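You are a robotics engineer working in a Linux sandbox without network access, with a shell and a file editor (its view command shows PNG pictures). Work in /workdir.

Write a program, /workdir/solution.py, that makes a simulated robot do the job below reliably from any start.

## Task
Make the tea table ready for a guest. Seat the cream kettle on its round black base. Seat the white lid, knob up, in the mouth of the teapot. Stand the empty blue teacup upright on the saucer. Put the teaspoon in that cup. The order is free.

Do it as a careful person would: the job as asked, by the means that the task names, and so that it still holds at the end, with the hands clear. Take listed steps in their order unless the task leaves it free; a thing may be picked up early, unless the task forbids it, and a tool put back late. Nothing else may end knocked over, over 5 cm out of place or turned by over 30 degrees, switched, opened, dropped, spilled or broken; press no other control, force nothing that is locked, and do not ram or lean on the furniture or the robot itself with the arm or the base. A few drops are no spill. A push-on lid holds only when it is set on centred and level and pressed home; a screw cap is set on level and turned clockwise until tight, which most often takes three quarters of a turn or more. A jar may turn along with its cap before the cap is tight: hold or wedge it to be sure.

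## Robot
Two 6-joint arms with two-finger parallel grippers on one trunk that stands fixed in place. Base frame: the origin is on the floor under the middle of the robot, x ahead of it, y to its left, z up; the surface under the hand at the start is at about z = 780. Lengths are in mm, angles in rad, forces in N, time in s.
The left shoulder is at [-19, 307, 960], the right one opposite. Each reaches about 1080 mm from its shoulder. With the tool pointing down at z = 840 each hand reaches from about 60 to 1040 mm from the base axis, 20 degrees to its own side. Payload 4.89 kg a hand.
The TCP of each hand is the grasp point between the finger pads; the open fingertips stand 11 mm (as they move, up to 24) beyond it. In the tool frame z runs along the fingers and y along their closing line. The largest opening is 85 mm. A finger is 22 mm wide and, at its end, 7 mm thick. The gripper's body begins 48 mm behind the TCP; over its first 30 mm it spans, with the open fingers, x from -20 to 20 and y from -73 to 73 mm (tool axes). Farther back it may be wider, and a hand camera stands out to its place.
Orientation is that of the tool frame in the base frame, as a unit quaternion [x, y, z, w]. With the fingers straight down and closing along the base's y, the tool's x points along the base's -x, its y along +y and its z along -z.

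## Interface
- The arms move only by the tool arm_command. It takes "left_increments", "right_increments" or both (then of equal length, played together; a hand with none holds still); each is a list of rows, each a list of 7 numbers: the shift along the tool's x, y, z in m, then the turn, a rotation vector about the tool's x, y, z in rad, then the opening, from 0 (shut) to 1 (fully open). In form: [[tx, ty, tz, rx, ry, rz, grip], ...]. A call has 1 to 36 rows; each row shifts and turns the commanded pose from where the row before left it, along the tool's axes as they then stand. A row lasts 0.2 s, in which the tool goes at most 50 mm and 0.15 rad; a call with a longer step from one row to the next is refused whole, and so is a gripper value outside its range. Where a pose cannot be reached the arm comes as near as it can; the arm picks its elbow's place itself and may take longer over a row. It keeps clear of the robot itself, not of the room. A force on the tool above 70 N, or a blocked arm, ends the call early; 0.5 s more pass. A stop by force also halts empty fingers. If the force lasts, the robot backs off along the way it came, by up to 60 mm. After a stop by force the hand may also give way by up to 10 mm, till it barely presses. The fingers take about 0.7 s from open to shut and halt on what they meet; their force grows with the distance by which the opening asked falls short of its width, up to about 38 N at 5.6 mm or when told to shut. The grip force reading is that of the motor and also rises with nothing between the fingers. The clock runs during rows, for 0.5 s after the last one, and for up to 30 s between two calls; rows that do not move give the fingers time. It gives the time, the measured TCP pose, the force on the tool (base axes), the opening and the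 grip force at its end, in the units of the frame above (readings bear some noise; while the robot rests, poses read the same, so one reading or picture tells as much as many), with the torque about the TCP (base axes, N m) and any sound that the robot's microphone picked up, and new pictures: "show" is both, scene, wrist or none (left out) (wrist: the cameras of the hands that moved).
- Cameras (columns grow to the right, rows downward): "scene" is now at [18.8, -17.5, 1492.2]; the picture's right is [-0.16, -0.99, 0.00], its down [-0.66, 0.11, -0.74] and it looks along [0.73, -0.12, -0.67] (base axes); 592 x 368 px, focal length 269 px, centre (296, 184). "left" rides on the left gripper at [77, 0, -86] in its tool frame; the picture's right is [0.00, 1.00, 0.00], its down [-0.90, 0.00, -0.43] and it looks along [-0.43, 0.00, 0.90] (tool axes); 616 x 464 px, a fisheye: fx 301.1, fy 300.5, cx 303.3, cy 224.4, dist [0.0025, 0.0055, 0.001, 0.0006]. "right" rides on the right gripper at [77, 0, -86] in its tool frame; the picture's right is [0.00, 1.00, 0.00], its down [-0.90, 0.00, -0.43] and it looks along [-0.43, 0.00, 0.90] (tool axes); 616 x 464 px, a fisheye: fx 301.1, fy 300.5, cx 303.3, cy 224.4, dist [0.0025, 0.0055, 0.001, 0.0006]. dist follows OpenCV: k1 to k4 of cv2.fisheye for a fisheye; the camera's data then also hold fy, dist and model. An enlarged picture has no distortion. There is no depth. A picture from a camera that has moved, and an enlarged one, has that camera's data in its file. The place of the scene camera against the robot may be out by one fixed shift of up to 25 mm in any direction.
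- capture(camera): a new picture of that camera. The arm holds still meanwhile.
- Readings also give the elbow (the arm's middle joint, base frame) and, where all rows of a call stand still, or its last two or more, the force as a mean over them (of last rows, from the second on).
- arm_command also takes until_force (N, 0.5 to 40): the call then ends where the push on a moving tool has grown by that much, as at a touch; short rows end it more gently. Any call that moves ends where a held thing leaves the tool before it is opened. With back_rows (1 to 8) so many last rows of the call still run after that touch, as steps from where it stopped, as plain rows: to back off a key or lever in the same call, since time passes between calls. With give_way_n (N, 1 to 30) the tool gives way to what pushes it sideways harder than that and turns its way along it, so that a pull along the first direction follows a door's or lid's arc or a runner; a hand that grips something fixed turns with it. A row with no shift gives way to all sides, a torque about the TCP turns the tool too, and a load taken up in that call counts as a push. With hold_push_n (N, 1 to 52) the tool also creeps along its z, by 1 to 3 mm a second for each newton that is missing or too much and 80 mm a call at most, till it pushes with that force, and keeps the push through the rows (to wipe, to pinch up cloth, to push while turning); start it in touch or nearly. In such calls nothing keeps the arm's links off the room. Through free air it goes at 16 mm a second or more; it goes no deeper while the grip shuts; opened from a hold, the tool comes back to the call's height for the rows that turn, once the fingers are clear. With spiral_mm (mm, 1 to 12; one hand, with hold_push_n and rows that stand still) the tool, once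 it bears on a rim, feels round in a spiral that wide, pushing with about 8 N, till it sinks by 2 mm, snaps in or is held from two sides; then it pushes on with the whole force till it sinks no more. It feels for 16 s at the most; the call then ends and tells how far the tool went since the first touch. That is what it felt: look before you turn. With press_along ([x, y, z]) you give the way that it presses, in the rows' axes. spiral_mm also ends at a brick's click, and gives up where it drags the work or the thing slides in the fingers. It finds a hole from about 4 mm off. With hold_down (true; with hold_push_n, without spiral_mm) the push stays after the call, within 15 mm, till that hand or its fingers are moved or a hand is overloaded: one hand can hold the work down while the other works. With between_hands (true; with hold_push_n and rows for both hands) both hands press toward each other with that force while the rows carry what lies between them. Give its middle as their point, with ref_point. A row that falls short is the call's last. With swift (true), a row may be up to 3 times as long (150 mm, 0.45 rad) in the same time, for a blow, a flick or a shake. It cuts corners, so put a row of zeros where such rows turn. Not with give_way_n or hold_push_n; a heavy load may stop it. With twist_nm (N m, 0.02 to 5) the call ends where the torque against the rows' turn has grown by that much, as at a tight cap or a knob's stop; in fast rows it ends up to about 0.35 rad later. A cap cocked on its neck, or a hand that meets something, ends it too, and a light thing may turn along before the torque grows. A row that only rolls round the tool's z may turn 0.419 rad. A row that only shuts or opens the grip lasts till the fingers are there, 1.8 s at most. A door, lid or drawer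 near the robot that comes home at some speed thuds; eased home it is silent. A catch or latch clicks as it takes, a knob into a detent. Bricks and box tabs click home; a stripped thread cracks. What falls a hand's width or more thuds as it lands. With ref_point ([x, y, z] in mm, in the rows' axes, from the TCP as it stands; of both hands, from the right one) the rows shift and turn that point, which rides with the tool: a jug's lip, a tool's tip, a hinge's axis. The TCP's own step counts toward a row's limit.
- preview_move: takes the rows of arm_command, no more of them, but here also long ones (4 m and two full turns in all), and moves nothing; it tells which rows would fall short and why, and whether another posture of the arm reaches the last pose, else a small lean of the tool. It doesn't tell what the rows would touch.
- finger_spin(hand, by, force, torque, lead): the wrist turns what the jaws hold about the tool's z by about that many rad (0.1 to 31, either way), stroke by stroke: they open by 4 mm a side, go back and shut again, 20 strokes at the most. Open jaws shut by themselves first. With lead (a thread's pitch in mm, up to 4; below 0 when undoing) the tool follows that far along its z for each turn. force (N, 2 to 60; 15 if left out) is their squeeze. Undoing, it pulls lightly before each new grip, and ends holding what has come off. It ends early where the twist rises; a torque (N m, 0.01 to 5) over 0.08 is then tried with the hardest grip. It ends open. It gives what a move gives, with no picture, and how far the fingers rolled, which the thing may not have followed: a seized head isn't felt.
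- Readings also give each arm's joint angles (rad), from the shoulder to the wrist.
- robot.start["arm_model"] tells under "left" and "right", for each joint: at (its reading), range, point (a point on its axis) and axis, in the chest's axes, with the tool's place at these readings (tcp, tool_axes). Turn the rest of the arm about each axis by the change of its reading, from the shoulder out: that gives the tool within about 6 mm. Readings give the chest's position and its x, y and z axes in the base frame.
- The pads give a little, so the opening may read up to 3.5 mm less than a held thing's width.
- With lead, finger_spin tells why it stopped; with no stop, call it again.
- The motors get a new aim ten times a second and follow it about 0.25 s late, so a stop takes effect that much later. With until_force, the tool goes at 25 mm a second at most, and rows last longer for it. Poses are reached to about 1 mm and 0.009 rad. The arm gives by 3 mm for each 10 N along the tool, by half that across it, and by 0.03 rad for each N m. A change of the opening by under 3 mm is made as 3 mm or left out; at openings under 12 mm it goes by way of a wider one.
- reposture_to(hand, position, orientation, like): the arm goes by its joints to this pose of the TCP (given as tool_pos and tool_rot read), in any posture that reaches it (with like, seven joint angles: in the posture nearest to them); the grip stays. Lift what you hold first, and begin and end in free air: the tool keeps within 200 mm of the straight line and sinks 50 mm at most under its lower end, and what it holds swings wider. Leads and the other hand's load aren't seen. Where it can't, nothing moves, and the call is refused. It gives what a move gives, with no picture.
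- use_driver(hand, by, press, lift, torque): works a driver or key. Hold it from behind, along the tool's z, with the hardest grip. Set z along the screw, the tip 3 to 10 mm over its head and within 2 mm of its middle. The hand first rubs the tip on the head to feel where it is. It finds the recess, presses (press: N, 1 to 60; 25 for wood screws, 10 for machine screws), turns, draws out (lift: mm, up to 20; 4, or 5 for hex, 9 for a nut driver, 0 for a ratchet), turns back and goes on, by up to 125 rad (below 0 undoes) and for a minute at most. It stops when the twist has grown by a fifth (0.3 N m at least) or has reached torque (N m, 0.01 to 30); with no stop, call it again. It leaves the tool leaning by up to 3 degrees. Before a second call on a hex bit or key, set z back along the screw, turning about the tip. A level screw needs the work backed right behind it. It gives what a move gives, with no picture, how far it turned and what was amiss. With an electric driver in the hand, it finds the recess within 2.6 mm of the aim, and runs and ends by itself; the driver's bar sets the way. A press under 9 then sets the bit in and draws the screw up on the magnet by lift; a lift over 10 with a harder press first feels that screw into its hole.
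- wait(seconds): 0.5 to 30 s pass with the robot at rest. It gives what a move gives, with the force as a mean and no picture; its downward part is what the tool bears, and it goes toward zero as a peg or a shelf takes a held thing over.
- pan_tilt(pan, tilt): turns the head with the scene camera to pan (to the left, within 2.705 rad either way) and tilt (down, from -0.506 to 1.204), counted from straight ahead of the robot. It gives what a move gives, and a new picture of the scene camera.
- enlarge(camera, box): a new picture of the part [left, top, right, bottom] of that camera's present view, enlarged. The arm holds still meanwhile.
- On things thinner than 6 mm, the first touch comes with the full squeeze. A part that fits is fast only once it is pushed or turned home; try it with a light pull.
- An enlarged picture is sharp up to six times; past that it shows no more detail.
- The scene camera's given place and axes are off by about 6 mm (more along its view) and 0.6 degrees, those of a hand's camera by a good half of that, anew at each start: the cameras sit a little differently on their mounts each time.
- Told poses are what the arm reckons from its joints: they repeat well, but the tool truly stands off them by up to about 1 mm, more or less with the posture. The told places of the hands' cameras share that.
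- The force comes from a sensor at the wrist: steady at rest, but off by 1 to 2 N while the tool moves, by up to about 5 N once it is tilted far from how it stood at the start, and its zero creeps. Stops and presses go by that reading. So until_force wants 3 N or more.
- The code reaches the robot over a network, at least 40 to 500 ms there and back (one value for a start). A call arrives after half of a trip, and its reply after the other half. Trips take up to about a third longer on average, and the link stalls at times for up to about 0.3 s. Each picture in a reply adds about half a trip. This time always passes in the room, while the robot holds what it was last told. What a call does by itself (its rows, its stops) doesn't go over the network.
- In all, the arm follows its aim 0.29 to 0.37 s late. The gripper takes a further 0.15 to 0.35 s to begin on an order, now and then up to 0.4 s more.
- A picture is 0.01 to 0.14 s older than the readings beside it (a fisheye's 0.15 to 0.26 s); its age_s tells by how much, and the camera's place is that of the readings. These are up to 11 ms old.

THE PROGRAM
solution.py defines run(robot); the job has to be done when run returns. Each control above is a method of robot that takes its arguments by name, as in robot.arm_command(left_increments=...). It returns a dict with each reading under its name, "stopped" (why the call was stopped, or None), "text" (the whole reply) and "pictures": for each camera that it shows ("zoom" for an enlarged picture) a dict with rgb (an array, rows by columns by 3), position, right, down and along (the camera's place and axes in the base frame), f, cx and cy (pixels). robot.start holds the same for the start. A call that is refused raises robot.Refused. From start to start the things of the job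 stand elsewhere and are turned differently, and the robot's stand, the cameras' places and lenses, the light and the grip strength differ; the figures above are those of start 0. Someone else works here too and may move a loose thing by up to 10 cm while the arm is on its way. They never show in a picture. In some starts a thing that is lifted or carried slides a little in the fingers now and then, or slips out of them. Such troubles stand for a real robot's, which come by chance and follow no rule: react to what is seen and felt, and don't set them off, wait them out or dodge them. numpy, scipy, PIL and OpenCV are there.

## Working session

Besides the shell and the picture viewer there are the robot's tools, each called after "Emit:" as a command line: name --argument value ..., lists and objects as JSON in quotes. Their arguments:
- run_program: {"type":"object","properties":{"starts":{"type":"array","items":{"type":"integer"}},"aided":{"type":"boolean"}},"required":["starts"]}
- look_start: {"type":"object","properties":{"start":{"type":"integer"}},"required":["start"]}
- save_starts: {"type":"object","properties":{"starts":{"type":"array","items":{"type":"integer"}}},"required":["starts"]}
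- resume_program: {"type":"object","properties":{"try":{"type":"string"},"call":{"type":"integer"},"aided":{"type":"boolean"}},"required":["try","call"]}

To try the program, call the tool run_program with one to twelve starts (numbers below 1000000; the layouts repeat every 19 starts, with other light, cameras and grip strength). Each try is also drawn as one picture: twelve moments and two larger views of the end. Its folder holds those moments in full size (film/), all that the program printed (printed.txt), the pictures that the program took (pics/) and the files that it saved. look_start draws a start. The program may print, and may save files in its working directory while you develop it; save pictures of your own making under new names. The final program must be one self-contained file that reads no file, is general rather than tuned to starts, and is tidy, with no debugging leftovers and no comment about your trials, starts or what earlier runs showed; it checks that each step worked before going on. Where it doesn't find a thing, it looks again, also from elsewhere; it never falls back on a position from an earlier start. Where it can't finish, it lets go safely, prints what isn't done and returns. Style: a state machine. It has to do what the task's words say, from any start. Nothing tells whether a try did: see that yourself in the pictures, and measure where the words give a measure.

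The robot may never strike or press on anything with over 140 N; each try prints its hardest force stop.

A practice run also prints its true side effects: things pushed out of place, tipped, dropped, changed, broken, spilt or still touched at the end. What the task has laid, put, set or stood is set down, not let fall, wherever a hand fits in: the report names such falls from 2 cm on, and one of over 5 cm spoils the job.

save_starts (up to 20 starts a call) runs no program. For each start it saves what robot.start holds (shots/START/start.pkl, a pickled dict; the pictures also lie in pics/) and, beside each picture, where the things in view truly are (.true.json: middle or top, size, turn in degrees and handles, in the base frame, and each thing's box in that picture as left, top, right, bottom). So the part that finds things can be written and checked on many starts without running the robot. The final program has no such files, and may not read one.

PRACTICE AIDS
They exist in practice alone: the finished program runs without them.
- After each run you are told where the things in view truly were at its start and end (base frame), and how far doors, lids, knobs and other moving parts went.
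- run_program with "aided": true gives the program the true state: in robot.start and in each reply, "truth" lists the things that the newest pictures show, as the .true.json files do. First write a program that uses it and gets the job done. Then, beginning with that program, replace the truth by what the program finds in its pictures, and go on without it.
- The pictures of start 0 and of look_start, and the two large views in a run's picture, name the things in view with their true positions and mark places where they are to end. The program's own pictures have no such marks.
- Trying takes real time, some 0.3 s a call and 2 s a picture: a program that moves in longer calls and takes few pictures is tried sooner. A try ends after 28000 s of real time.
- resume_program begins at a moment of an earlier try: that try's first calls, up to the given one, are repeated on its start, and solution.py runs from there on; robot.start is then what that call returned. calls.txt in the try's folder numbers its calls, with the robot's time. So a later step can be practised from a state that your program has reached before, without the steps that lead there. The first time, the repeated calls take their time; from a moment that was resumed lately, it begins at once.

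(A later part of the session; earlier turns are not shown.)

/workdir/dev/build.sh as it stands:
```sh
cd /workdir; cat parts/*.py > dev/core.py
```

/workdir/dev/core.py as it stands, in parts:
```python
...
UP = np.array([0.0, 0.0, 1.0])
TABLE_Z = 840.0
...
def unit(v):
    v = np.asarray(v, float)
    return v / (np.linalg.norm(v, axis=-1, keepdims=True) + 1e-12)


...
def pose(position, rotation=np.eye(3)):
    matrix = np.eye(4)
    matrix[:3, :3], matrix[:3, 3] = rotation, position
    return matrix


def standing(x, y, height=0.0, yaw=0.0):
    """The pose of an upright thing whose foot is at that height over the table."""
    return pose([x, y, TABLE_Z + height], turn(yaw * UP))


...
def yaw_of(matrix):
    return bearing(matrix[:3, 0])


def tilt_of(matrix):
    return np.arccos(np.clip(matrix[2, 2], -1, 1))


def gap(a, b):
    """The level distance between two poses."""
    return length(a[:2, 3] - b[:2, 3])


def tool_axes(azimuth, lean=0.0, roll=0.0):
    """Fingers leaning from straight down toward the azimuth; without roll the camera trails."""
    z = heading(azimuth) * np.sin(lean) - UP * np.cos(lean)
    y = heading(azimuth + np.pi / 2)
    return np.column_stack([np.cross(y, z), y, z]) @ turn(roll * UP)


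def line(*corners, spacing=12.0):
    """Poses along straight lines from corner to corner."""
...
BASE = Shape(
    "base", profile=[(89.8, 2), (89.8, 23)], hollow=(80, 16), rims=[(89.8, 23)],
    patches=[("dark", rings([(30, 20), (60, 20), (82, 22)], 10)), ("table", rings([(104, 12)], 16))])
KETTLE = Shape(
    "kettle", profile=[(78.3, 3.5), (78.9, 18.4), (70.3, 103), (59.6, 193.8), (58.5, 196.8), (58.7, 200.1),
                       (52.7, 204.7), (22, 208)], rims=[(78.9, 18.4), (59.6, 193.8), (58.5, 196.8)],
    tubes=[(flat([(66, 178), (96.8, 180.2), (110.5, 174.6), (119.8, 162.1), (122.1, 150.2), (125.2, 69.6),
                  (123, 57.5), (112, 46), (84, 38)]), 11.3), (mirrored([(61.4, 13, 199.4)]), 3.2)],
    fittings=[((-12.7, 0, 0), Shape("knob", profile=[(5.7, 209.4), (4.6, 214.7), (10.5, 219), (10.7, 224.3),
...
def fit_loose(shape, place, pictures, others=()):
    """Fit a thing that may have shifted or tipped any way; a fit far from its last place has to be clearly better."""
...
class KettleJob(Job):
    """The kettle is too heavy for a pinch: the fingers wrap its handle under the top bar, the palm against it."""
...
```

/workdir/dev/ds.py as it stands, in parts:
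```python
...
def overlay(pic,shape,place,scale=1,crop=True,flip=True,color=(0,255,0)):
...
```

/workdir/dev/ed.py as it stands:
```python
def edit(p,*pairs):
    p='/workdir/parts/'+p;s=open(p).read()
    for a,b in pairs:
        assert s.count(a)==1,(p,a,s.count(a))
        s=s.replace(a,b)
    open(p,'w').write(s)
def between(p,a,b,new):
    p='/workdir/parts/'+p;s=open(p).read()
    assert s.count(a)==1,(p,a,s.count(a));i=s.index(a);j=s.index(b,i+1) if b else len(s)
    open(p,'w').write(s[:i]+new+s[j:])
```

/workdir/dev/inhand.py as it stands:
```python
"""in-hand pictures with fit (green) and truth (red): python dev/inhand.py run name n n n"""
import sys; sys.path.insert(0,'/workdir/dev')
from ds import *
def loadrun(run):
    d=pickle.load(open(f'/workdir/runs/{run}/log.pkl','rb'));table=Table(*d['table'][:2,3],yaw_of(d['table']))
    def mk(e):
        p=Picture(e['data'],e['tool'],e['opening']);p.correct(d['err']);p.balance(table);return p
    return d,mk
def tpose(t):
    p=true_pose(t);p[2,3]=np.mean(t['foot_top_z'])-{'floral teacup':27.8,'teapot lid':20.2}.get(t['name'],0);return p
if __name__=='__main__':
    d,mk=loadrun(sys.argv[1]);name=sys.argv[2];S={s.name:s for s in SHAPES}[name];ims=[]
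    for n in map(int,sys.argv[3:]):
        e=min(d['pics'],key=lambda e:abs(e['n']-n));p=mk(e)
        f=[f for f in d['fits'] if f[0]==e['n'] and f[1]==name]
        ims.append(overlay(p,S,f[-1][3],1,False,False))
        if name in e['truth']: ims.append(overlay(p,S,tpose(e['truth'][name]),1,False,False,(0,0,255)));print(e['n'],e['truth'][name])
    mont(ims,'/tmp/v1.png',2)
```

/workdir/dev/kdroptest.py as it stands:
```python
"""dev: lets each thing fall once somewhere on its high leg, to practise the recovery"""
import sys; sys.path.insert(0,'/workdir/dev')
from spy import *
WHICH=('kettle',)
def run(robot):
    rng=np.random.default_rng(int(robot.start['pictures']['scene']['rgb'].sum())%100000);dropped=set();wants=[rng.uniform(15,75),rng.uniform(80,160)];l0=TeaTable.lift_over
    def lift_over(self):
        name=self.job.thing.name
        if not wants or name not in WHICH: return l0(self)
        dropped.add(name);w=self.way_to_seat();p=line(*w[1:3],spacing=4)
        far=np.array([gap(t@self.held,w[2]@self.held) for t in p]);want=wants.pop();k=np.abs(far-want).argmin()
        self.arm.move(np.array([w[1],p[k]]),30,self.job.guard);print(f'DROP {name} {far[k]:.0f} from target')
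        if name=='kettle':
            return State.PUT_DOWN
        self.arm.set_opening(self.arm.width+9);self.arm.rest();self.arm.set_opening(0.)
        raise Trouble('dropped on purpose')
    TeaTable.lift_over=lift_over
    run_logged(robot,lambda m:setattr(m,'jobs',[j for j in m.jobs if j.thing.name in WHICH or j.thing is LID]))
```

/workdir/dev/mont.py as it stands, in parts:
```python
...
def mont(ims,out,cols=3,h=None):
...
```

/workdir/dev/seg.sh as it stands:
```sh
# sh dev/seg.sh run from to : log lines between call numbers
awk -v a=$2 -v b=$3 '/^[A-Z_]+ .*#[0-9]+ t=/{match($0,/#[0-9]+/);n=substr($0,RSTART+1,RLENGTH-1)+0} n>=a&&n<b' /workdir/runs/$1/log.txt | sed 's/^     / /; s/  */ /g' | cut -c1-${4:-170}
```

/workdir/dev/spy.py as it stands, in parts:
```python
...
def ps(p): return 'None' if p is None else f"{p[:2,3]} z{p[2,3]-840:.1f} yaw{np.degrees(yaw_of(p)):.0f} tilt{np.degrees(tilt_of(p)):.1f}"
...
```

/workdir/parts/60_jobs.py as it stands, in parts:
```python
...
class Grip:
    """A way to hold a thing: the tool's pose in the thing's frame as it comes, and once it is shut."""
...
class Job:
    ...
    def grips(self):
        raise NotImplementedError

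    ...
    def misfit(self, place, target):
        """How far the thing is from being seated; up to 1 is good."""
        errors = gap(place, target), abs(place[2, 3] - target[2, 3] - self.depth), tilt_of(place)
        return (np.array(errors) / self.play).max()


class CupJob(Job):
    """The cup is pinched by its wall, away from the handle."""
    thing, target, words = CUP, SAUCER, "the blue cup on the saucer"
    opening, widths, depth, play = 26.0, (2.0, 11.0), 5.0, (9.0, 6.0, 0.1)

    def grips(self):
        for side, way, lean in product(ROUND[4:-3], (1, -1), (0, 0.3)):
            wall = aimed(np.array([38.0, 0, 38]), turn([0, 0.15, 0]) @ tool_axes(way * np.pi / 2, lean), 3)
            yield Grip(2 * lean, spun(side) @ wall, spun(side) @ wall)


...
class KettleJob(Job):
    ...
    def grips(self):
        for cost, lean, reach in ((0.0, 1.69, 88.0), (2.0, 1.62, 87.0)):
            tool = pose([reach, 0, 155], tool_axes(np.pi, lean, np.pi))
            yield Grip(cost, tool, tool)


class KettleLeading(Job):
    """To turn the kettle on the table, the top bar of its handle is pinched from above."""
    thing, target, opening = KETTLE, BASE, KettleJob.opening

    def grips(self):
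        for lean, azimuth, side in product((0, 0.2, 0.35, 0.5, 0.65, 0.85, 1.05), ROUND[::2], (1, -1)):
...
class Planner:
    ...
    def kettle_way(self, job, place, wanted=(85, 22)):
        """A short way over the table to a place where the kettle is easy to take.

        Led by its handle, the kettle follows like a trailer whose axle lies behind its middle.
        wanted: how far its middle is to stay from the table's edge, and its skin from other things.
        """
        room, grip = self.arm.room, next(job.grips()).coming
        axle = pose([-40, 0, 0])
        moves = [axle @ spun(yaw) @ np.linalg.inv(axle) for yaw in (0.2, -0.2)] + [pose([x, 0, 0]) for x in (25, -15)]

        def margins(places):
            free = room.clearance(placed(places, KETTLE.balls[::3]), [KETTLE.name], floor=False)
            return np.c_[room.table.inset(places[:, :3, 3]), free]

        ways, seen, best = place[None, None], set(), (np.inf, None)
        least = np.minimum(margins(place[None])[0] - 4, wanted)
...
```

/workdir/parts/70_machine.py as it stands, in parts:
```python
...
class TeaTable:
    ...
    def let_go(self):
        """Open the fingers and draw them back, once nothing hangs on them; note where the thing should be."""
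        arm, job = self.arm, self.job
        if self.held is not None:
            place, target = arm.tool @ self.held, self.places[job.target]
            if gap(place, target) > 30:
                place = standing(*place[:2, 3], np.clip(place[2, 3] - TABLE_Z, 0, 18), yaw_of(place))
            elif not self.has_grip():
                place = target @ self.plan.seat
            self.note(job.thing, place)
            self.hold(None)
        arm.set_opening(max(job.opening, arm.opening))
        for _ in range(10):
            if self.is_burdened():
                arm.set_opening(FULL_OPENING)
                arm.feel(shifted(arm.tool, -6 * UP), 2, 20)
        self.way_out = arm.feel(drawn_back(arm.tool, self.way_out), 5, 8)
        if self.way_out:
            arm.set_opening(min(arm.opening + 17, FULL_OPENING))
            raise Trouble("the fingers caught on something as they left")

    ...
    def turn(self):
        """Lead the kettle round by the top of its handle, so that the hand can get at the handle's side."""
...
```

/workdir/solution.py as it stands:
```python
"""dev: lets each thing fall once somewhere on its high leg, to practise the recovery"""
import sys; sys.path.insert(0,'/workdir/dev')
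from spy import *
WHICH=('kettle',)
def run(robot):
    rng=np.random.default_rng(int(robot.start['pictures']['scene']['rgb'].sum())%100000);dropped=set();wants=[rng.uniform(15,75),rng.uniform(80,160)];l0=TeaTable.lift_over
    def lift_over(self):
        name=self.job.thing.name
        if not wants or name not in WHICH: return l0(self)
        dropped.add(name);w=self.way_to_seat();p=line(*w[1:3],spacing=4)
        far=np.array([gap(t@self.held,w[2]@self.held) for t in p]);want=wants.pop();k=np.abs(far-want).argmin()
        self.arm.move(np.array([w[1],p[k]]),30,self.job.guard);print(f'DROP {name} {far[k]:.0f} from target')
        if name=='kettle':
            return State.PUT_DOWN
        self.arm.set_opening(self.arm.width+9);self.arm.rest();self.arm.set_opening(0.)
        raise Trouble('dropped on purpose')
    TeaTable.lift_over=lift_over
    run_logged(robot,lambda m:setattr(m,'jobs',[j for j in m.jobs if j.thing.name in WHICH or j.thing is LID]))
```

```bash
cd /workdir; cat > /tmp/e1.py <<'E'
from ed import *
edit('60_jobs.py',('''        return (np.array(errors) / self.play).max()

''','''        return (np.array(errors) / self.play).max()

    def astray(self, place, target):
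        """How the thing comes to rest if it is left at this place, off its seat."""
        return standing(*place[:2, 3], np.clip(place[2, 3] - TABLE_Z, 0, 18), yaw_of(place))

'''),('''            tool = pose([reach, 0, 155], tool_axes(np.pi, lean, np.pi))
            yield Grip(cost, tool, tool)
''','''            tool = pose([reach, 0, 155], tool_axes(np.pi, lean, np.pi))
            yield Grip(cost, tool, tool)

    def astray(self, place, target):
        """Half over its base, it leans on the rim."""
        place, distance = super().astray(place, target), gap(place, target)
        lean = 23 / (distance - 15) if 75 < distance < 170 else 0.0
        return pose(place[:3, 3], turn(lean * unit(np.cross(UP, (place - target)[:3, 3]))) @ place[:3, :3])
'''))
edit('70_machine.py',('''place = standing(*place[:2, 3], np.clip(place[2, 3] - TABLE_Z, 0, 18), yaw_of(place))''','place = job.astray(place, target)'))
E
PYTHONPATH=dev python /tmp/e1.py; sh dev/build.sh; sh dev/seg.sh 027_start216 72 84 200; sed -n 1,200p dev/spy.py
```

```text
CARRY kettle #73 t=146
 loose kettle 0.93 [1079.5 276.5] z42.3 yaw-167 tilt1.0 d[1.6 0.5 0.6] TRUE(nose down) [1076. 275.2] z42 yaw-168 tilt1.1
CARRY kettle #76 t=153
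 loose kettle 0.89 [1068.2 387.9] z42.7 yaw-167 tilt1.0 d[0.3 0.2 0.4] TRUE(nose down) [1065.5 386.3] z43 yaw-168 tilt0.8
LIFT_OVER kettle #78 t=155
DROP kettle 101 from target
PUT_DOWN kettle #79 t=160
 #80 stopped: stopped in row 11 (left hand): [[-6.2, -3.5, -3.1]]
 #81 stopped: stopped in row 6 (left hand): [[-6.8, -4.7, -2.3]]
 #82 opening 51: w 51.5 ff 1 F [-6.8 -4.7 -2.3]->[-9. -4.2 1.5] tool [ 989.4 452.9 1015.5]
CHOOSE kettle #83 t=173
LOOK kettle #83 t=173
 find kettle 0.18 [1038.1 476.3] z0.0 yaw-53 tilt0.0 TRUE(nose down) [1030.3 467.6] z8 yaw-172 tilt15.4
 fit kettle 0.25 [1067.5 493. ] z13.5 yaw-150 tilt0.0 d[-1.9 -5.4 -4.5] TRUE(nose down) [1030.3 467.6] z8 yaw-172 tilt15.4
 loose kettle 0.23 [1070.4 493.9] z16.6 yaw-151 tilt0.9 d[ 1. -4.6 -1.4] TRUE(nose down) [1030.3 467.6] z8 yaw-172 tilt15.4
 find kettle 0.17 [1062.5 451.1] z0.0 yaw150 tilt0.0 TRUE(nose down) [1030.3 467.6] z8 yaw-172 tilt15.4
 fit kettle 0.26 [1065.2 494.1] z11.1 yaw-150 tilt0.0 d[-4.2 -4.4 -6.9] TRUE(nose down) [1030.3 467.6] z8 yaw-172 tilt15.4
 loose kettle 0.26 [1063.9 493. ] z15.9 yaw-150 tilt1.0 d[-5.5 -5.5 -2.1] TRUE(nose down) [1030.3 467.6] z8 yaw-172 tilt15.4
 find kettle 0.20 [952.5 536.3] z0.0 yaw-55 tilt0.0 TRUE(nose down) [1030.3 467.6] z8 yaw-172 tilt15.4
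 fit kettle 0.22 [1071.3 495.2] z17.3 yaw-150 tilt0.0 d[ 1.9 -3.3 -0.7] TRUE(nose down) [1030.3 467.6] z8 yaw-172 tilt15.4
 loose kettle 0.24 [1069.1 494.7] z17.6 yaw-150 tilt1.0 d[-0.3 -3.8 -0.4] TRUE(nose down) [1030.3 467.6] z8 yaw-172 tilt15.4
look: the kettle is not near its last place
"""dev instrumentation: logs states, fits and truth"""
import sys,pickle,time; sys.path.insert(0,'/workdir/dev')
import core
from core import *
from ds import OFF,SH
np.set_printoptions(precision=1,suppress=True,linewidth=170)
TRUTH={};PICS=[];STEPS=[]
def tp(t):
    if t['name']=='kettle' and t['tilt']:
        y=np.radians(t['yaw']);th=max(t['foot_top_z'][1]-t['foot_top_z'][0]-196,0)/216
        c=np.array([*t['centre'][:2],np.mean(t['foot_top_z'])])+turn(y*UP)@turn([0,-th,0])@[-31.5,0,-98]
        return f"TRUE(nose down) {c[:2]} z{c[2]-840:.0f} yaw{t['yaw']:.0f} tilt{np.degrees(th):.1f}"
    y=np.radians(t['yaw']);c=np.array(t['centre'],float)-OFF[t['name']]*heading(y)
    return f"TRUE {c[:2]} z{t['foot_top_z'][0]-840:.0f} yaw{(t['yaw']+180*(t['name']=='teaspoon')+180)%360-180:.0f} tilt{t.get('tilt')}"
def ps(p): return 'None' if p is None else f"{p[:2,3]} z{p[2,3]-840:.1f} yaw{np.degrees(yaw_of(p)):.0f} tilt{np.degrees(tilt_of(p)):.1f}"
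class Spy:
    trace=False
    def __init__(s,robot): s.r=robot;s.start=robot.start;s.Refused=robot.Refused;s.n=0;s.t=0;s.t0=time.time()
    def __getattr__(s,name):
        f=getattr(s.r,name)
        def call(**k):
            if s.n>700 or time.time()-s.t0>3000: raise RuntimeError('dev cap reached')
            r=f(**k);s.n+=1;s.t=r.get('time_s',s.t)
            for t in r.get('truth') or []:
                if t['name']=='floral teacup' and (abs(t['yaw']-45)<.5 and t['centre'][1]>-30 or t['centre'][0]<350 or t['centre'][2]>1200): continue
                if t['name'] in SH: TRUTH[SH[t['name']]]=(s.n,t)
            if r.get('stopped'): print(f'     #{s.n} stopped: {r["stopped"][:150]}'.replace('the force on the tool changed by as much as was asked','TOUCH').split('TOUCH;')[0],[r.get(x+'_contact_force') for x in ('left','right') if x+'_increments' in k])
            if s.trace and name=='arm_command': print(f'     #{s.n}',*[np.array(r['right_'+x]) for x in ('tool_pos','contact_force','torque','width')],truth(KETTLE,s))
            return r
        return call
def truth(shape,spy):
    return tp(TRUTH[shape][1])+('' if TRUTH[shape][0]==spy.n else f' (old #{TRUTH[shape][0]})') if shape in TRUTH else ''
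def instrument(robot):
    spy=Spy(robot);depth=[0]
    f0,e0,s0,o0=core.find,core.fit_edges,Arm.snap,Arm.set_opening
    def find(shape,pics,*a,**k):
        depth[0]+=1;p,s=f0(shape,pics,*a,**k);depth[0]-=1
        print(f'     find {shape.name} {s:.2f} {ps(p)}  {truth(shape,spy)}');return p,s
    def fit(shape,place,pics,lee,*a,**k):
        p,s=e0(shape,place,pics,lee,*a,**k)
        if not depth[0]:
            print(f'     fit {shape.name} {s:.2f} {ps(p)} d{(p-place)[:3,3]}  {truth(shape,spy)}');FITS.append((spy.n,shape.name,place,p))
        return p,s
    FITS=[]
    l0=core.fit_loose
    def loose(shape,place,pics,*a,**k):
        depth[0]+=1;p,s=l0(shape,place,pics,*a,**k);depth[0]-=1
        print(f'     loose {shape.name} {s:.2f} {ps(p)} d{(p-place)[:3,3]}  {truth(shape,spy)}');FITS.append((spy.n,shape.name,place,p));return p,s
    core.fit_loose=loose
    def snap(self,*a,**k):
        p=s0(self,*a,**k);PICS.append(dict(n=spy.n,data=p.data,tool=p.tool,opening=p.opening,truth={s.name:t for s,(n,t) in TRUTH.items() if n==spy.n}));return p
    def so(self,o):
        f=self.reading('contact_force');o0(self,o)
        print(f'     #{spy.n} opening {o:.0f}: w {self.width:.1f} ff {self.reading("finger_force"):.0f} F {f}->{self.reading("contact_force")} tool {self.tool[:3,3]}')
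    core.find,core.fit_edges,Arm.snap,Arm.set_opening=find,fit,snap,so
    for st in State:
        name=st.name.lower()
        if hasattr(TeaTable,name):
            def mk(g,name):
                def h(self,*a,**k):
                    STEPS.append(1);assert len(STEPS)<250,'dev step cap';print(f'{name.upper()} {self.job.thing.name if self.job else ""} #{spy.n} t={spy.t:.0f}');return g(self,*a,**k)
                return h
            setattr(TeaTable,name,mk(getattr(TeaTable,name),name))
    def save(m):
        pickle.dump(dict(pics=PICS,fits=FITS,err=m.arm.camera_error,table=m.room.table.pose),open('log.pkl','wb'))
    return spy,save
def run_logged(robot,setup=None):
    out=sys.stdout;sys.stdout=open('log.txt','w',buffering=1)
    spy,save=instrument(robot);m=TeaTable(spy)
    if setup: setup(m)
    try: m.run()
    except Exception:
        import traceback;traceback.print_exc(file=sys.stdout);out.write(traceback.format_exc()[-300:])
    finally: save(m);sys.stdout.close();sys.stdout=out
```

```bash
cd /workdir; cat > /tmp/k1.py <<'E'
import sys; sys.path.insert(0,'/workdir/dev')
from inhand import *
from spy import ps
ims=[]
for run,n0 in (('027_start212',97),('027_start216',83)):
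    d,mk=loadrun(run)
    es=[e for e in d['pics'] if e['n']>n0][:3]
    base=[f for f in d['fits'] if f[0]<n0 and f[1]=='base'][-1][3]
    for e in es:
        p=mk(e)
        f=[f for f in d['fits'] if f[0]==e['n'] and f[1]=='kettle']
        g=KettleJob().astray(f[-1][2],base)
        r,s=fit_loose(KETTLE,g,[p],[(BASE,base)])
        print(e['n'],ps(g),'->',ps(r),round(s,2))
        ims.append(overlay(p,KETTLE,r,1,False,False))
mont(ims,'/tmp/v1.png',3)
E
python /tmp/k1.py
```

```text
102 [1055.8 -406.3] z18.0 yaw166 tilt18.1 -> [1051.5 -405.2] z23.5 yaw161 tilt18.6 0.72
105 [1055.8 -406.3] z18.0 yaw166 tilt18.1 -> [1052.4 -405. ] z21.7 yaw165 tilt18.6 0.7
108 [1055.8 -406.3] z18.0 yaw166 tilt18.1 -> [1051.3 -405.8] z20.4 yaw152 tilt17.9 0.83
88 [1069.4  498.5] z18.0 yaw-152 tilt15.5 -> [1064.6  498. ] z18.6 yaw-172 tilt16.6 0.78
91 [1069.4  498.5] z18.0 yaw-152 tilt15.5 -> [1064.   498.9] z18.9 yaw-161 tilt16.5 0.69
94 [1069.4  498.5] z18.0 yaw-152 tilt15.5 -> [1064.   496.8] z16.7 yaw-172 tilt16.1 0.72
```

```bash
cd /workdir; cat > /tmp/k1.py <<'E'
import sys; sys.path.insert(0,'/workdir/dev')
from inhand import *
from spy import ps
ims=[]
for run,n0 in (('027_start212',97),('027_start216',83)):
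    d,mk=loadrun(run)
    es=[e for e in d['pics'] if e['n']>n0][:3]
    base=[f for f in d['fits'] if f[0]<n0 and f[1]=='base'][-1][3]
    for e in es:
        p=mk(e)
        f=[f for f in d['fits'] if f[0]==e['n'] and f[1]=='kettle']
        r=KettleJob().astray(f[-1][2],base)
        for i in range(3):
            r,s=fit_loose(KETTLE,r,[p],[(BASE,base)])
            print(e['n'],i,ps(r),round(s,2))
E
python /tmp/k1.py; sed -n 1,80p dev/sim.py
```

```text
102 0 [1051.5 -405.2] z23.5 yaw161 tilt18.6 0.72
102 1 [1050.9 -405.3] z24.5 yaw152 tilt18.6 0.82
102 2 [1051.  -405.3] z24.5 yaw152 tilt18.6 0.83
105 0 [1052.4 -405. ] z21.7 yaw165 tilt18.6 0.7
105 1 [1051.6 -405. ] z23.4 yaw152 tilt18.7 0.86
105 2 [1051.7 -405.1] z23.5 yaw152 tilt18.8 0.84
108 0 [1051.3 -405.8] z20.4 yaw152 tilt17.9 0.83
108 1 [1051.5 -405.9] z20.8 yaw152 tilt18.2 0.83
108 2 [1051.7 -406. ] z21.0 yaw152 tilt18.4 0.82
88 0 [1064.6  498. ] z18.6 yaw-172 tilt16.6 0.78
88 1 [1064.5  499. ] z19.8 yaw-172 tilt16.9 0.78
88 2 [1064.4  499. ] z20.1 yaw-171 tilt16.9 0.78
91 0 [1064.   498.9] z18.9 yaw-161 tilt16.5 0.69
91 1 [1064.1  498.5] z19.7 yaw-172 tilt16.7 0.84
91 2 [1064.   498.5] z19.7 yaw-172 tilt16.7 0.83
94 0 [1064.   496.8] z16.7 yaw-172 tilt16.1 0.72
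94 1 [1064.4  497. ] z17.1 yaw-172 tilt16.2 0.71
94 2 [1064.6  497. ] z17.3 yaw-172 tilt16.3 0.72
"""offline kinematic stand-in: tests the planning of the whole machine with truth-based perception.
python dev/sim.py first last [disturb]"""
import sys; sys.path.insert(0,'/workdir/dev')
from layouts import *
import os,core,time,copy,io,contextlib
class Refused(Exception): pass
class Fake:
    Refused=Refused
    def __init__(s,start,side): s.start=start;s.side=side;s.state={k:v for k,v in start.items() if k!='pictures'};s.k=Kinematics(start,side);s.n=0;s.m=None;s.rows=0;s.minfree=99
    def tool(s): return pose(s.state[s.side+'_tool_pos'],Rotation.from_quat(s.state[s.side+'_tool_rot']).as_matrix())
    def put(s,t,fl):
        q,e=s.k.inverse(t[None],fl)
        s.state=dict(s.state);s.state[s.side+'_tool_pos']=t[:3,3].copy();s.state[s.side+'_tool_rot']=Rotation.from_matrix(t[:3,:3]).as_quat()
        s.state[s.side+'_joint angles']=np.insert(q[0],2,0);s.state['stopped']=None;s.n+=1
    def arm_command(s,**k):
        rows=k[s.side+'_increments'];t=s.tool();fl=s.state[s.side+'_joint angles'][5]<0;s.rows+=len(rows)
        for r in rows: t=t@pose(np.array(r[:3])*1000,turn(r[3:6]))
        s.put(t,fl);m=s.m;w=rows[-1][6]*85
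        if w==0 and m.grabbed is None: m.grabbed=np.linalg.inv(t)@m.true[m.job.thing];m.what=m.job.thing
        if w>0 and m.grabbed is not None:
            m.true[m.what]=t@m.grabbed;m.grabbed=None
            p=m.true[m.what]
            if gap(p,m.true[m.job.target])>30: m.true[m.what]=standing(*p[:2,3],0,yaw_of(p))
        s.state[s.side+'_width']=w or np.mean(m.job.widths)
        if m.grabbed is not None and 'until_force' in k and t[2,3]<s.z-5:   # lowering: stop at the seat
            p=t@m.grabbed;tg=m.true[m.job.target]
            low=(tg@m.plan.seat)[2,3] if gap(p,tg)<30 and m.plan else 840
            if p[2,3]<low: s.put(shifted(t,(low-p[2,3])*UP),fl);s.state['stopped']='touch'
        s.z=s.tool()[2,3]
        return s.state
    def wait(s,seconds): s.n+=1;return s.state
    def reposture_to(s,hand,position,orientation,like): s.put(pose(position,Rotation.from_quat(orientation).as_matrix()),like[5]<0);return s.state
class Pic:
    def __init__(s,tool): s.tool=tool
Arm.snap=lambda self,*a,**k:Pic(self.tool)
core.visible_contour=lambda *a,**k:(None,None,1.0)
class Sim(TeaTable):
    def __init__(s,i,seed,disturb):
        arm,room,P=layout(i);s.rng=np.random.default_rng(seed);s.fake=Fake(arm.robot.start,arm.side);super().__init__(s.fake);s.fake.m=s;s.fake.z=0
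        s.jobs=[s.jobs[int(c)] for c in os.environ.get('ORDER','0123')]
        s.true=P;s.room0=room;s.grabbed=None;s.disturb=disturb;s.trace=[];s.moved=[]
    def prepare(s):
        t=s.room0.table;s.room=Room(Table(*(t.pose[:2,3]+s.rng.normal(0,2,2)),yaw_of(t.pose)+s.rng.normal(0,.005)));s.arm=Arm(s.fake,s.fake.side,s.room);s.planner=Planner(s.arm)
        s.room.things["unseen"] = [(*t.pose[:2, 3], 540, TABLE_Z, TABLE_Z + 235)]
        return State.SURVEY
    def survey(s):
        aside, more = OTHER_SIDES[s.surveys % 3];s.surveys+=1
        for x, y, distance, lean, roll in SURVEY_VIEWS: s.arm.look_at(apply(s.room.table.pose, [x, y, 0]), 300, distance, max(lean, more), aside, roll, ["unseen"])
        s.room.things.pop('unseen',0);s.room.things['clutter']=s.room0.things['clutter']
        for sh in s.true: s.spot(sh,None)
        return State.CHOOSE
    def spot(s,shape,pictures,near=None): s.note(shape,shifted(s.true[shape],np.r_[s.rng.normal(0,.5,2),0]));return True
    def confirm(s,shape,pictures): return gap(s.true[shape],s.places[shape])<8 and s.spot(shape,None)
    def see_held(s): s.hold(s.grabbed);return Pic(s.arm.tool)
    def shove(s,sh):
        R=Room(s.room0.table);R.things={x.name:x.cylinders(p) for x,p in s.true.items() if x is not sh};R.things['clutter']=s.room0.things['clutter']
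        for _ in range(100):
            p=shifted(s.true[sh],s.rng.uniform(40,100)*heading(s.rng.uniform(0,7)));b=placed(p[None],sh.balls)
            if R.clearance(b,floor=False)[0]>3 and R.table.inset(b[0,b[0,:,2]<865,:3]).min()>10: s.true[sh]=p;s.moved.append(sh.name);return
    def hover(s,*a,**k):
        if s.job.thing.name==s.disturb and not s.moved: s.shove(s.job.thing)
        return super().hover(*a,**k)
    def carry(s):
        if s.job.target.name==s.disturb and not s.moved and s.job.target is not CUP: s.shove(s.job.target)
        return super().carry()
    def lift_over(s):
        w=s.way_to_seat();a,b,c=(w[i]@s.held for i in (0,1,-1));s.trace.append(f"{s.job.thing.name}:{gap(a,c):.0f}@{b[2,3]-840:.0f}");return super().lift_over()
    def turn(s): s.trace.append('turn');return super().turn()
    def park(s): s.trace.append('park');return super().park()
def one(i,seed,disturb):
    m=Sim(i,seed,disturb);t0=time.process_time();out=io.StringIO()
    with contextlib.redirect_stdout(out): m.run()
    lines=out.getvalue().splitlines();cnt={}
    for l in lines: cnt[l[:50]]=cnt.get(l[:50],0)+1
    return m,f"L{i} seed {seed} {disturb} {'OK' if len(m.done)==4 else 'FAIL'} calls {m.fake.n} rows {m.fake.rows} cpu {time.process_time()-t0:.0f} {' '.join(m.trace)} {cnt or ''}"
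if __name__=='__main__':
    kinds=sys.argv[3].split(',') if len(sys.argv)>3 else ['none']
    for seed in range(int(sys.argv[1]),int(sys.argv[2])):
        for d in kinds: print(one(seed%19,seed,d)[1],flush=True)
```

```bash
cd /workdir; cat > /tmp/e1.py <<'E'
from ed import *
edit('60_jobs.py',('''        room, grip = self.arm.room, next(job.grips()).coming
''','''        if tilt_of(place) > 0.12:  # It has to come off the rim on which it leans.
            x, y = place[:2, 3] + (190 - 23 / tilt_of(place)) * unit(place[:2, 2])
            return line(place, standing(x, y, yaw=yaw_of(place)))
        room, grip = self.arm.room, next(job.grips()).coming
'''))
E
PYTHONPATH=dev python /tmp/e1.py; sh dev/build.sh; cp dev/kdroptest.py solution.py
```

```text
(no output)
```

Emit:
run_program --starts '[212,216]' --aided true

```text
start 212: the program ran to its end; ended at 392 s after 187 calls; force stops 0; side effects: none; picture: runs/028_start212/film.png
truly, at the start (base frame, mm): kettle middle [889.0, -516.0, 938.0], turned -156.0 degrees; kettle base middle [1137.0, -368.0, 851.0], turned 53.0 degrees; teapot lid middle [809.0, -267.0, 860.0], turned -120.0 degrees; teapot middle [956.0, -157.0, 899.0], turned 154.0 degrees; floral teacup middle [675.0, -347.0, 868.0], turned 25.0 degrees; floral saucer middle [530.0, -233.0, 849.0], turned 78.0 degrees; teaspoon middle [706.0, -86.0, 847.0], turned -33.0 degrees; floral teacup middle [582.0, 58.0, 868.0], turned 45.0 degrees; Q key middle [419.0, -654.0, 841.0], slid to -0.0 (shut 0.0, open 6.0); A key middle [397.0, -644.0, 833.0], slid to -0.0 (shut 0.0, open 6.0); Z key middle [375.0, -633.0, 825.0], slid to -0.0 (shut 0.0, open 6.0); W key middle [404.0, -669.0, 841.0], slid to -0.0 (shut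 0.0, open 6.0); S key middle [382.0, -658.0, 833.0], slid to -0.0 (shut 0.0, open 6.0); X key middle [360.0, -648.0, 825.0], slid to -0.0 (shut 0.0, open 6.0); E key middle [389.0, -684.0, 841.0], slid to -0.0 (shut 0.0, open 6.0); D key middle [368.0, -673.0, 833.0], slid to -0.0 (shut 0.0, open 6.0)
truly, at the end (base frame, mm): kettle middle [1107.0, -359.0, 954.0], turned 165.0 degrees; kettle base middle [1137.0, -368.0, 851.0], turned 53.0 degrees; teapot lid middle [953.0, -155.0, 969.0], turned -116.0 degrees; teapot middle [956.0, -157.0, 899.0], turned 154.0 degrees; floral teacup middle [675.0, -347.0, 868.0], turned 25.0 degrees; floral saucer middle [530.0, -233.0, 849.0], turned 78.0 degrees; teaspoon middle [706.0, -86.0, 847.0], turned -33.0 degrees; floral teacup middle [916.0, -637.0, 1448.0], turned -136.0 degrees; floral teacup middle [582.0, 58.0, 868.0], turned 45.0 degrees; tea tin middle [805.0, -745.0, 1471.0], turned -134.0 degrees; milk jug middle [688.0, 136.0, 890.0], turned 45.0 degrees
truly, parts that move: Q key slides from 0 (shut) to 6 (open) mm: -0 at the start, -0 to -0 on the way, -0 at the end; A key slides from 0 (shut) to 6 (open) mm: -0 at the start, -0 to -0 on the way, -0 at the end; Z key slides from 0 (shut) to 6 (open) mm: -0 at the start, -0 to -0 on the way, -0 at the end; W key slides from 0 (shut) to 6 (open) mm: -0 at the start, -0 to -0 on the way, -0 at the end; S key slides from 0 (shut) to 6 (open) mm: -0 at the start, -0 to -0 on the way, -0 at the end; X key slides from 0 (shut) to 6 (open) mm: -0 at the start, -0 to -0 on the way, -0 at the end; E key slides from 0 (shut) to 6 (open) mm: -0 at the start, -0 to -0 on the way, -0 at the end; D key slides from 0 (shut) to 6 (open) mm: -0 at the start, -0 to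 -0 on the way, -0 at the end

start 216: the program ran to its end; ended at 348 s after 154 calls; force stops 0; side effects: none; picture: runs/028_start216/film.png
truly, at the start (base frame, mm): kettle middle [1046.0, 268.0, 938.0], turned -167.0 degrees; kettle base middle [1062.0, 598.0, 851.0], turned -105.0 degrees; teapot lid middle [832.0, 318.0, 860.0], turned -104.0 degrees; teapot middle [854.0, 601.0, 899.0], turned -95.0 degrees; floral teacup middle [691.0, 237.0, 868.0], turned 115.0 degrees; floral saucer middle [447.0, 269.0, 849.0], turned 63.0 degrees; teaspoon middle [618.0, 443.0, 847.0], turned -180.0 degrees; floral teacup middle [308.0, 462.0, 868.0], turned 90.0 degrees; milk jug middle [328.0, 591.0, 890.0], turned 90.0 degrees; Z key middle [713.0, -132.0, 825.0], slid to -0.0 (shut 0.0, open 6.0); A key middle [736.0, -124.0, 833.0], slid to -0.0 (shut 0.0, open 6.0); X key middle [713.0, -153.0, 825.0], slid to -0.0 (shut 0.0, open 6.0); S key middle [736.0, -145.0, 833.0], slid to -0.0 (shut 0.0, open 6.0); Q key middle [759.0, -116.0, 841.0], slid to -0.0 (shut 0.0, open 6.0); C key middle [713.0, -174.0, 825.0], slid to -0.0 (shut 0.0, open 6.0); W key middle [759.0, -137.0, 841.0], slid to -0.0 (shut 0.0, open 6.0)
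truly, at the end (base frame, mm): kettle middle [1038.0, 574.0, 954.0], turned -135.0 degrees; kettle base middle [1062.0, 598.0, 851.0], turned -105.0 degrees; teapot lid middle [854.0, 597.0, 969.0], turned -63.0 degrees; teapot middle [854.0, 601.0, 899.0], turned -95.0 degrees; floral teacup middle [691.0, 237.0, 868.0], turned 115.0 degrees; floral saucer middle [447.0, 269.0, 849.0], turned 63.0 degrees; teaspoon middle [618.0, 443.0, 847.0], turned -180.0 degrees
truly, parts that move: Z key slides from 0 (shut) to 6 (open) mm: -0 at the start, -0 to -0 on the way, -0 at the end; A key slides from 0 (shut) to 6 (open) mm: -0 at the start, -0 to -0 on the way, -0 at the end; X key slides from 0 (shut) to 6 (open) mm: -0 at the start, -0 to -0 on the way, -0 at the end; S key slides from 0 (shut) to 6 (open) mm: -0 at the start, -0 to -0 on the way, -0 at the end; Q key slides from 0 (shut) to 6 (open) mm: -0 at the start, -0 to -0 on the way, -0 at the end; C key slides from 0 (shut) to 6 (open) mm: -0 at the start, -0 to -0 on the way, -0 at the end; W key slides from 0 (shut) to 6 (open) mm: -0 at the start, -0 to -0 on the way, -0 at the end; kettle lid turns from 0 (shut) to 82 (open) degrees: -0 at the start, -0 to -0 on the way, -0 at the end
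```

```bash
cd /workdir; for s in 212 216; do echo == $s; sed -n '/^DROP/,$p' runs/028_start$s/log.txt | grep -v -E "^ +(find|fit (teapot|lid|cup|saucer|spoon|full))" | sed 's/^ */ /' | cut -c1-150 | grep -v " fit " | head -60; done
```

```text
== 212
 DROP kettle 126 from target
 PUT_DOWN kettle #90 t=169
 #91 stopped: stopped in row 12 (right hand):  [[3.5, -4.1, -10.1]]
 #92 stopped: stopped in row 11 (right hand):  [[0.5, -3.9, -5.5]]
 #93 opening 51: w 51.2 ff 0 F [ 0.5 -3.9 -5.5]->[ 3.5 -3.7 -5.1] tool [ 931.9 -404.3 1002.6]
 #94 opening 85: w 85.1 ff 0 F [ 3.5 -3.7 -5.1]->[ 1.2 -3.   1.6] tool [ 930.8 -403.  1003.1]
 CHOOSE kettle #96 t=187
 LOOK kettle #96 t=187
 loose kettle 0.86 [1023.1 -439.9] z14.3 yaw155 tilt11.2 d[ -8.5 -21.6  -0.4]  TRUE(nose down) [ 985.7 -438.1] z4 yaw155 tilt12.5
 TURN kettle #104 t=205
 #105 opening 51: w 51.2 ff 0 F [ 1.5 -2.1  1.3]->[ 1.6 -2.   1.2] tool [1001.6 -317.1 1073.7]
 loose kettle 0.86 [1023.4 -440.8] z15.1 yaw154 tilt11.7 d[ 0.3 -0.9  0.8]  TRUE(nose down) [ 985.7 -438.1] z4 yaw155 tilt12.5
 #111 opening 0: w 23.8 ff 30 F [ 1.8 -0.1  1.3]->[2.4 0.1 1.3] tool [ 903.5 -414.4 1029.4]
 #113 opening 51: w 51.5 ff 0 F [6.4 2.1 1.4]->[ 0.7 -0.4  1.2] tool [ 871.4 -425.7 1031.2]
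 CHOOSE kettle #114 t=230
 LOOK kettle #114 t=230
 APPROACH kettle #120 t=238
 #121 opening 51: w 51.5 ff 0 F [ 1.8 -1.5  1.4]->[ 1.8 -1.4  1.3] tool [1020.2 -373.3 1089.6]
 GRASP kettle #126 t=252
 #129 opening 0: w 22.8 ff 26 F [ 1.9 -4.7  2.1]->[ 2.3 -3.9  2.1] tool [ 885.6 -430.8  994. ]
 CARRY kettle #130 t=265
 loose kettle 0.90 [ 973.1 -450.5] z43.2 yaw167 tilt1.0 d[ 2.1 -0.9  2.2]  TRUE(nose down) [ 969.9 -449.7] z42 yaw167 tilt1.1
 LIFT_OVER kettle #132 t=266
 DROP kettle 31 from target
 PUT_DOWN kettle #133 t=274
 #134 stopped: stopped in row 11 (right hand):  [[2.7, -5.1, -3.3]]
 #135 stopped: stopped in row 6 (right hand):  [[1.4, -6.3, -2.3]]
 #136 opening 51: w 51.5 ff 0 F [ 1.4 -6.3 -2.3]->[ 2.5 -5.   2.2] tool [1021.9 -361.2 1015.5]
 CHOOSE kettle #137 t=286
 LOOK kettle #137 t=286
 loose kettle 0.86 [1107.3 -383.2] z21.1 yaw165 tilt3.9 d[-1.   0.8  3.1]  TRUE(nose down) [1106.  -377.9] z20 yaw165 tilt5.0
 loose kettle 0.85 [1116.2 -382.1] z18.6 yaw165 tilt2.4 d[-27.5  -7.9  18.6]  TRUE(nose down) [1106.  -377.9] z20 yaw165 tilt5.0
 APPROACH kettle #151 t=318
 #152 opening 51: w 51.5 ff 0 F [ 1.4 -2.7  1.9]->[ 1.3 -2.8  1.9] tool [ 981.5 -357.9 1066.1]
 loose kettle 0.89 [1107.4 -383.6] z20.5 yaw165 tilt4.0 d[ 0.1 -0.4 -0.5]  TRUE(nose down) [1106.  -377.9] z20 yaw165 tilt5.0
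 GRASP kettle #157 t=333
 #161 opening 0: w 23.1 ff 25 F [ 2.7 -4.9  2.3]->[ 2.7 -5.7  2.4] tool [1032.3 -357.6 1019.3]
 CARRY kettle #162 t=347
 loose kettle 0.91 [1108.6 -383.4] z63.4 yaw165 tilt3.5 d[1.6 1.5 1.7]  TRUE(nose down) [1107.4 -377.8] z63 yaw166 tilt4.2
 LIFT_OVER kettle #164 t=348
 ALIGN kettle #165 t=352
 loose kettle 0.90 [1136.8 -368.6] z42.6 yaw166 tilt0.3 d[ 0.3 -0.1 -0.2]  TRUE [1136.4 -367.2] z43 yaw165 tilt0
 SET_DOWN kettle #168 t=354
 #171 stopped: stopped in row 15 (right hand):  [[2.8, -4.6, -2.0]]
 loose kettle 0.91 [1137.5 -368. ] z15.5 yaw165 tilt0.2 d[-0.1 -0.1  0.6]  TRUE [1137.3 -367.7] z16 yaw164 tilt0
 RELEASE kettle #173 t=362
 #174 opening 51: w 50.8 ff 0 F [ 1.7 -5.7 -3.3]->[ 2.6 -4.9  2.4] tool [1052.4 -344.5 1008.5]
 CHECK kettle #175 t=370
 CHOOSE kettle #180 t=382
 INSPECT kettle #180 t=382
 FINISH kettle #186 t=389
== 216
 DROP kettle 102 from target
 PUT_DOWN kettle #78 t=160
 #79 stopped: stopped in row 11 (left hand):  [[-6.0, -3.0, -4.4]]
 #80 stopped: stopped in row 7 (left hand):  [[-7.7, -2.6, -5.8]]
 #81 opening 51: w 51.5 ff 0 F [-7.7 -2.6 -5.8]->[-6.3 -2.2 -3.4] tool [ 990.8  453.5 1012.6]
 #82 opening 85: w 85.1 ff 0 F [-6.3 -2.2 -3.4]->[-9.5 -2.9  2.5] tool [ 989.7  453.1 1013.2]
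 CHOOSE kettle #84 t=177
 LOOK kettle #84 t=177
 loose kettle 0.78 [1070.8  478.5] z14.4 yaw-173 tilt13.1 d[  2.5 -20.   -3.6]  TRUE(nose down) [1051.3  454.6] z8 yaw-173 tilt10.3
 APPROACH kettle #92 t=196
 #93 opening 51: w 51.3 ff 0 F [-2.3 -0.7  0. ]->[-2.2 -0.8  0.2] tool [ 963.   522.3 1084.7]
 loose kettle 0.88 [1070.9  479.4] z15.3 yaw-173 tilt13.2 d[0.1 0.9 1. ]  TRUE(nose down) [1051.3  454.6] z8 yaw-173 tilt10.3
 GRASP kettle #98 t=213
 #102 opening 0: w 23.2 ff 28 F [-7.3 -2.3  3.5]->[-8.  -1.4  2.7] tool [ 980.8  433.7 1000.6]
 CARRY kettle #103 t=227
 loose kettle 0.86 [1074.1  477.7] z62.1 yaw-173 tilt13.4 d[ 4.6 -0.9  4.4]  TRUE(nose down) [1048.   453.1] z54 yaw-174 tilt12.2
 LIFT_OVER kettle #105 t=228
 DROP kettle 50 from target
 PUT_DOWN kettle #106 t=232
 #107 stopped: stopped in row 14 (left hand):  [[-7.7, -3.3, -3.5]]
 #108 stopped: stopped in row 6 (left hand):  [[-8.6, -3.9, -1.9]]
 #109 opening 51: w 51.3 ff 0 F [-8.6 -3.9 -1.9]->[-7.2 -2.4  3.4] tool [ 989.4  492.1 1012.6]
 CHOOSE kettle #110 t=246
 LOOK kettle #110 t=246
 loose kettle 0.79 [1066.5  544. ] z19.8 yaw-147 tilt5.1 d[-2.6 -4.5  1.8]  TRUE(nose down) [1057.1  547.4] z21 yaw-147 tilt5.0
 APPROACH kettle #118 t=266
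 #119 opening 51: w 51.3 ff 0 F [-1.8 -1.1  0.3]->[-1.8 -1.   0.2] tool [ 962.5  521.5 1084.9]
 loose kettle 0.83 [1065.5  544.4] z21.7 yaw-147 tilt5.1 d[-1.   0.4  1.9]  TRUE(nose down) [1057.1  547.4] z21 yaw-147 tilt5.0
 GRASP kettle #124 t=281
 #128 opening 0: w 23.7 ff 28 F [-7.1 -2.5  4. ]->[-7.4 -3.2 -3.4] tool [ 990.2  509.8 1017.2]
 CARRY kettle #129 t=296
 loose kettle 0.90 [1067.4  546. ] z66.8 yaw-146 tilt4.5 d[1.9 2.7 3.7]  TRUE(nose down) [1059.   548.7] z66 yaw-147 tilt3.7
 LIFT_OVER kettle #131 t=298
 ALIGN kettle #132 t=301
 loose kettle 0.89 [1061.   598.4] z42.3 yaw-135 tilt0.3 d[ 0.1  0.4 -0.6]  TRUE [1060.7  597.9] z43 yaw-136 tilt0
 SET_DOWN kettle #135 t=304
 #138 stopped: stopped in row 15 (left hand):  [[-5.9, -4.5, 0.2]]
 loose kettle 0.89 [1061.4  597.4] z15.3 yaw-135 tilt0.3 d[ 0.3 -0.1  0.3]  TRUE [1060.7  596.9] z16 yaw-136 tilt0
 RELEASE kettle #140 t=313
 #141 opening 51: w 51.3 ff 0 F [-6.8 -4.3 -2.4]->[-6.7 -3.1  3.4] tool [ 997.3  537.1 1007.6]
 CHECK kettle #142 t=321
 CHOOSE kettle #147 t=336
 INSPECT kettle #147 t=336
 FINISH kettle #153 t=343
```

```bash
cd /workdir; sh dev/build.sh; cp dev/core.py solution.py; cp dev/core.py dev/solution_029.py; awk 'length>120' solution.py
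```

```text
(no output)
```

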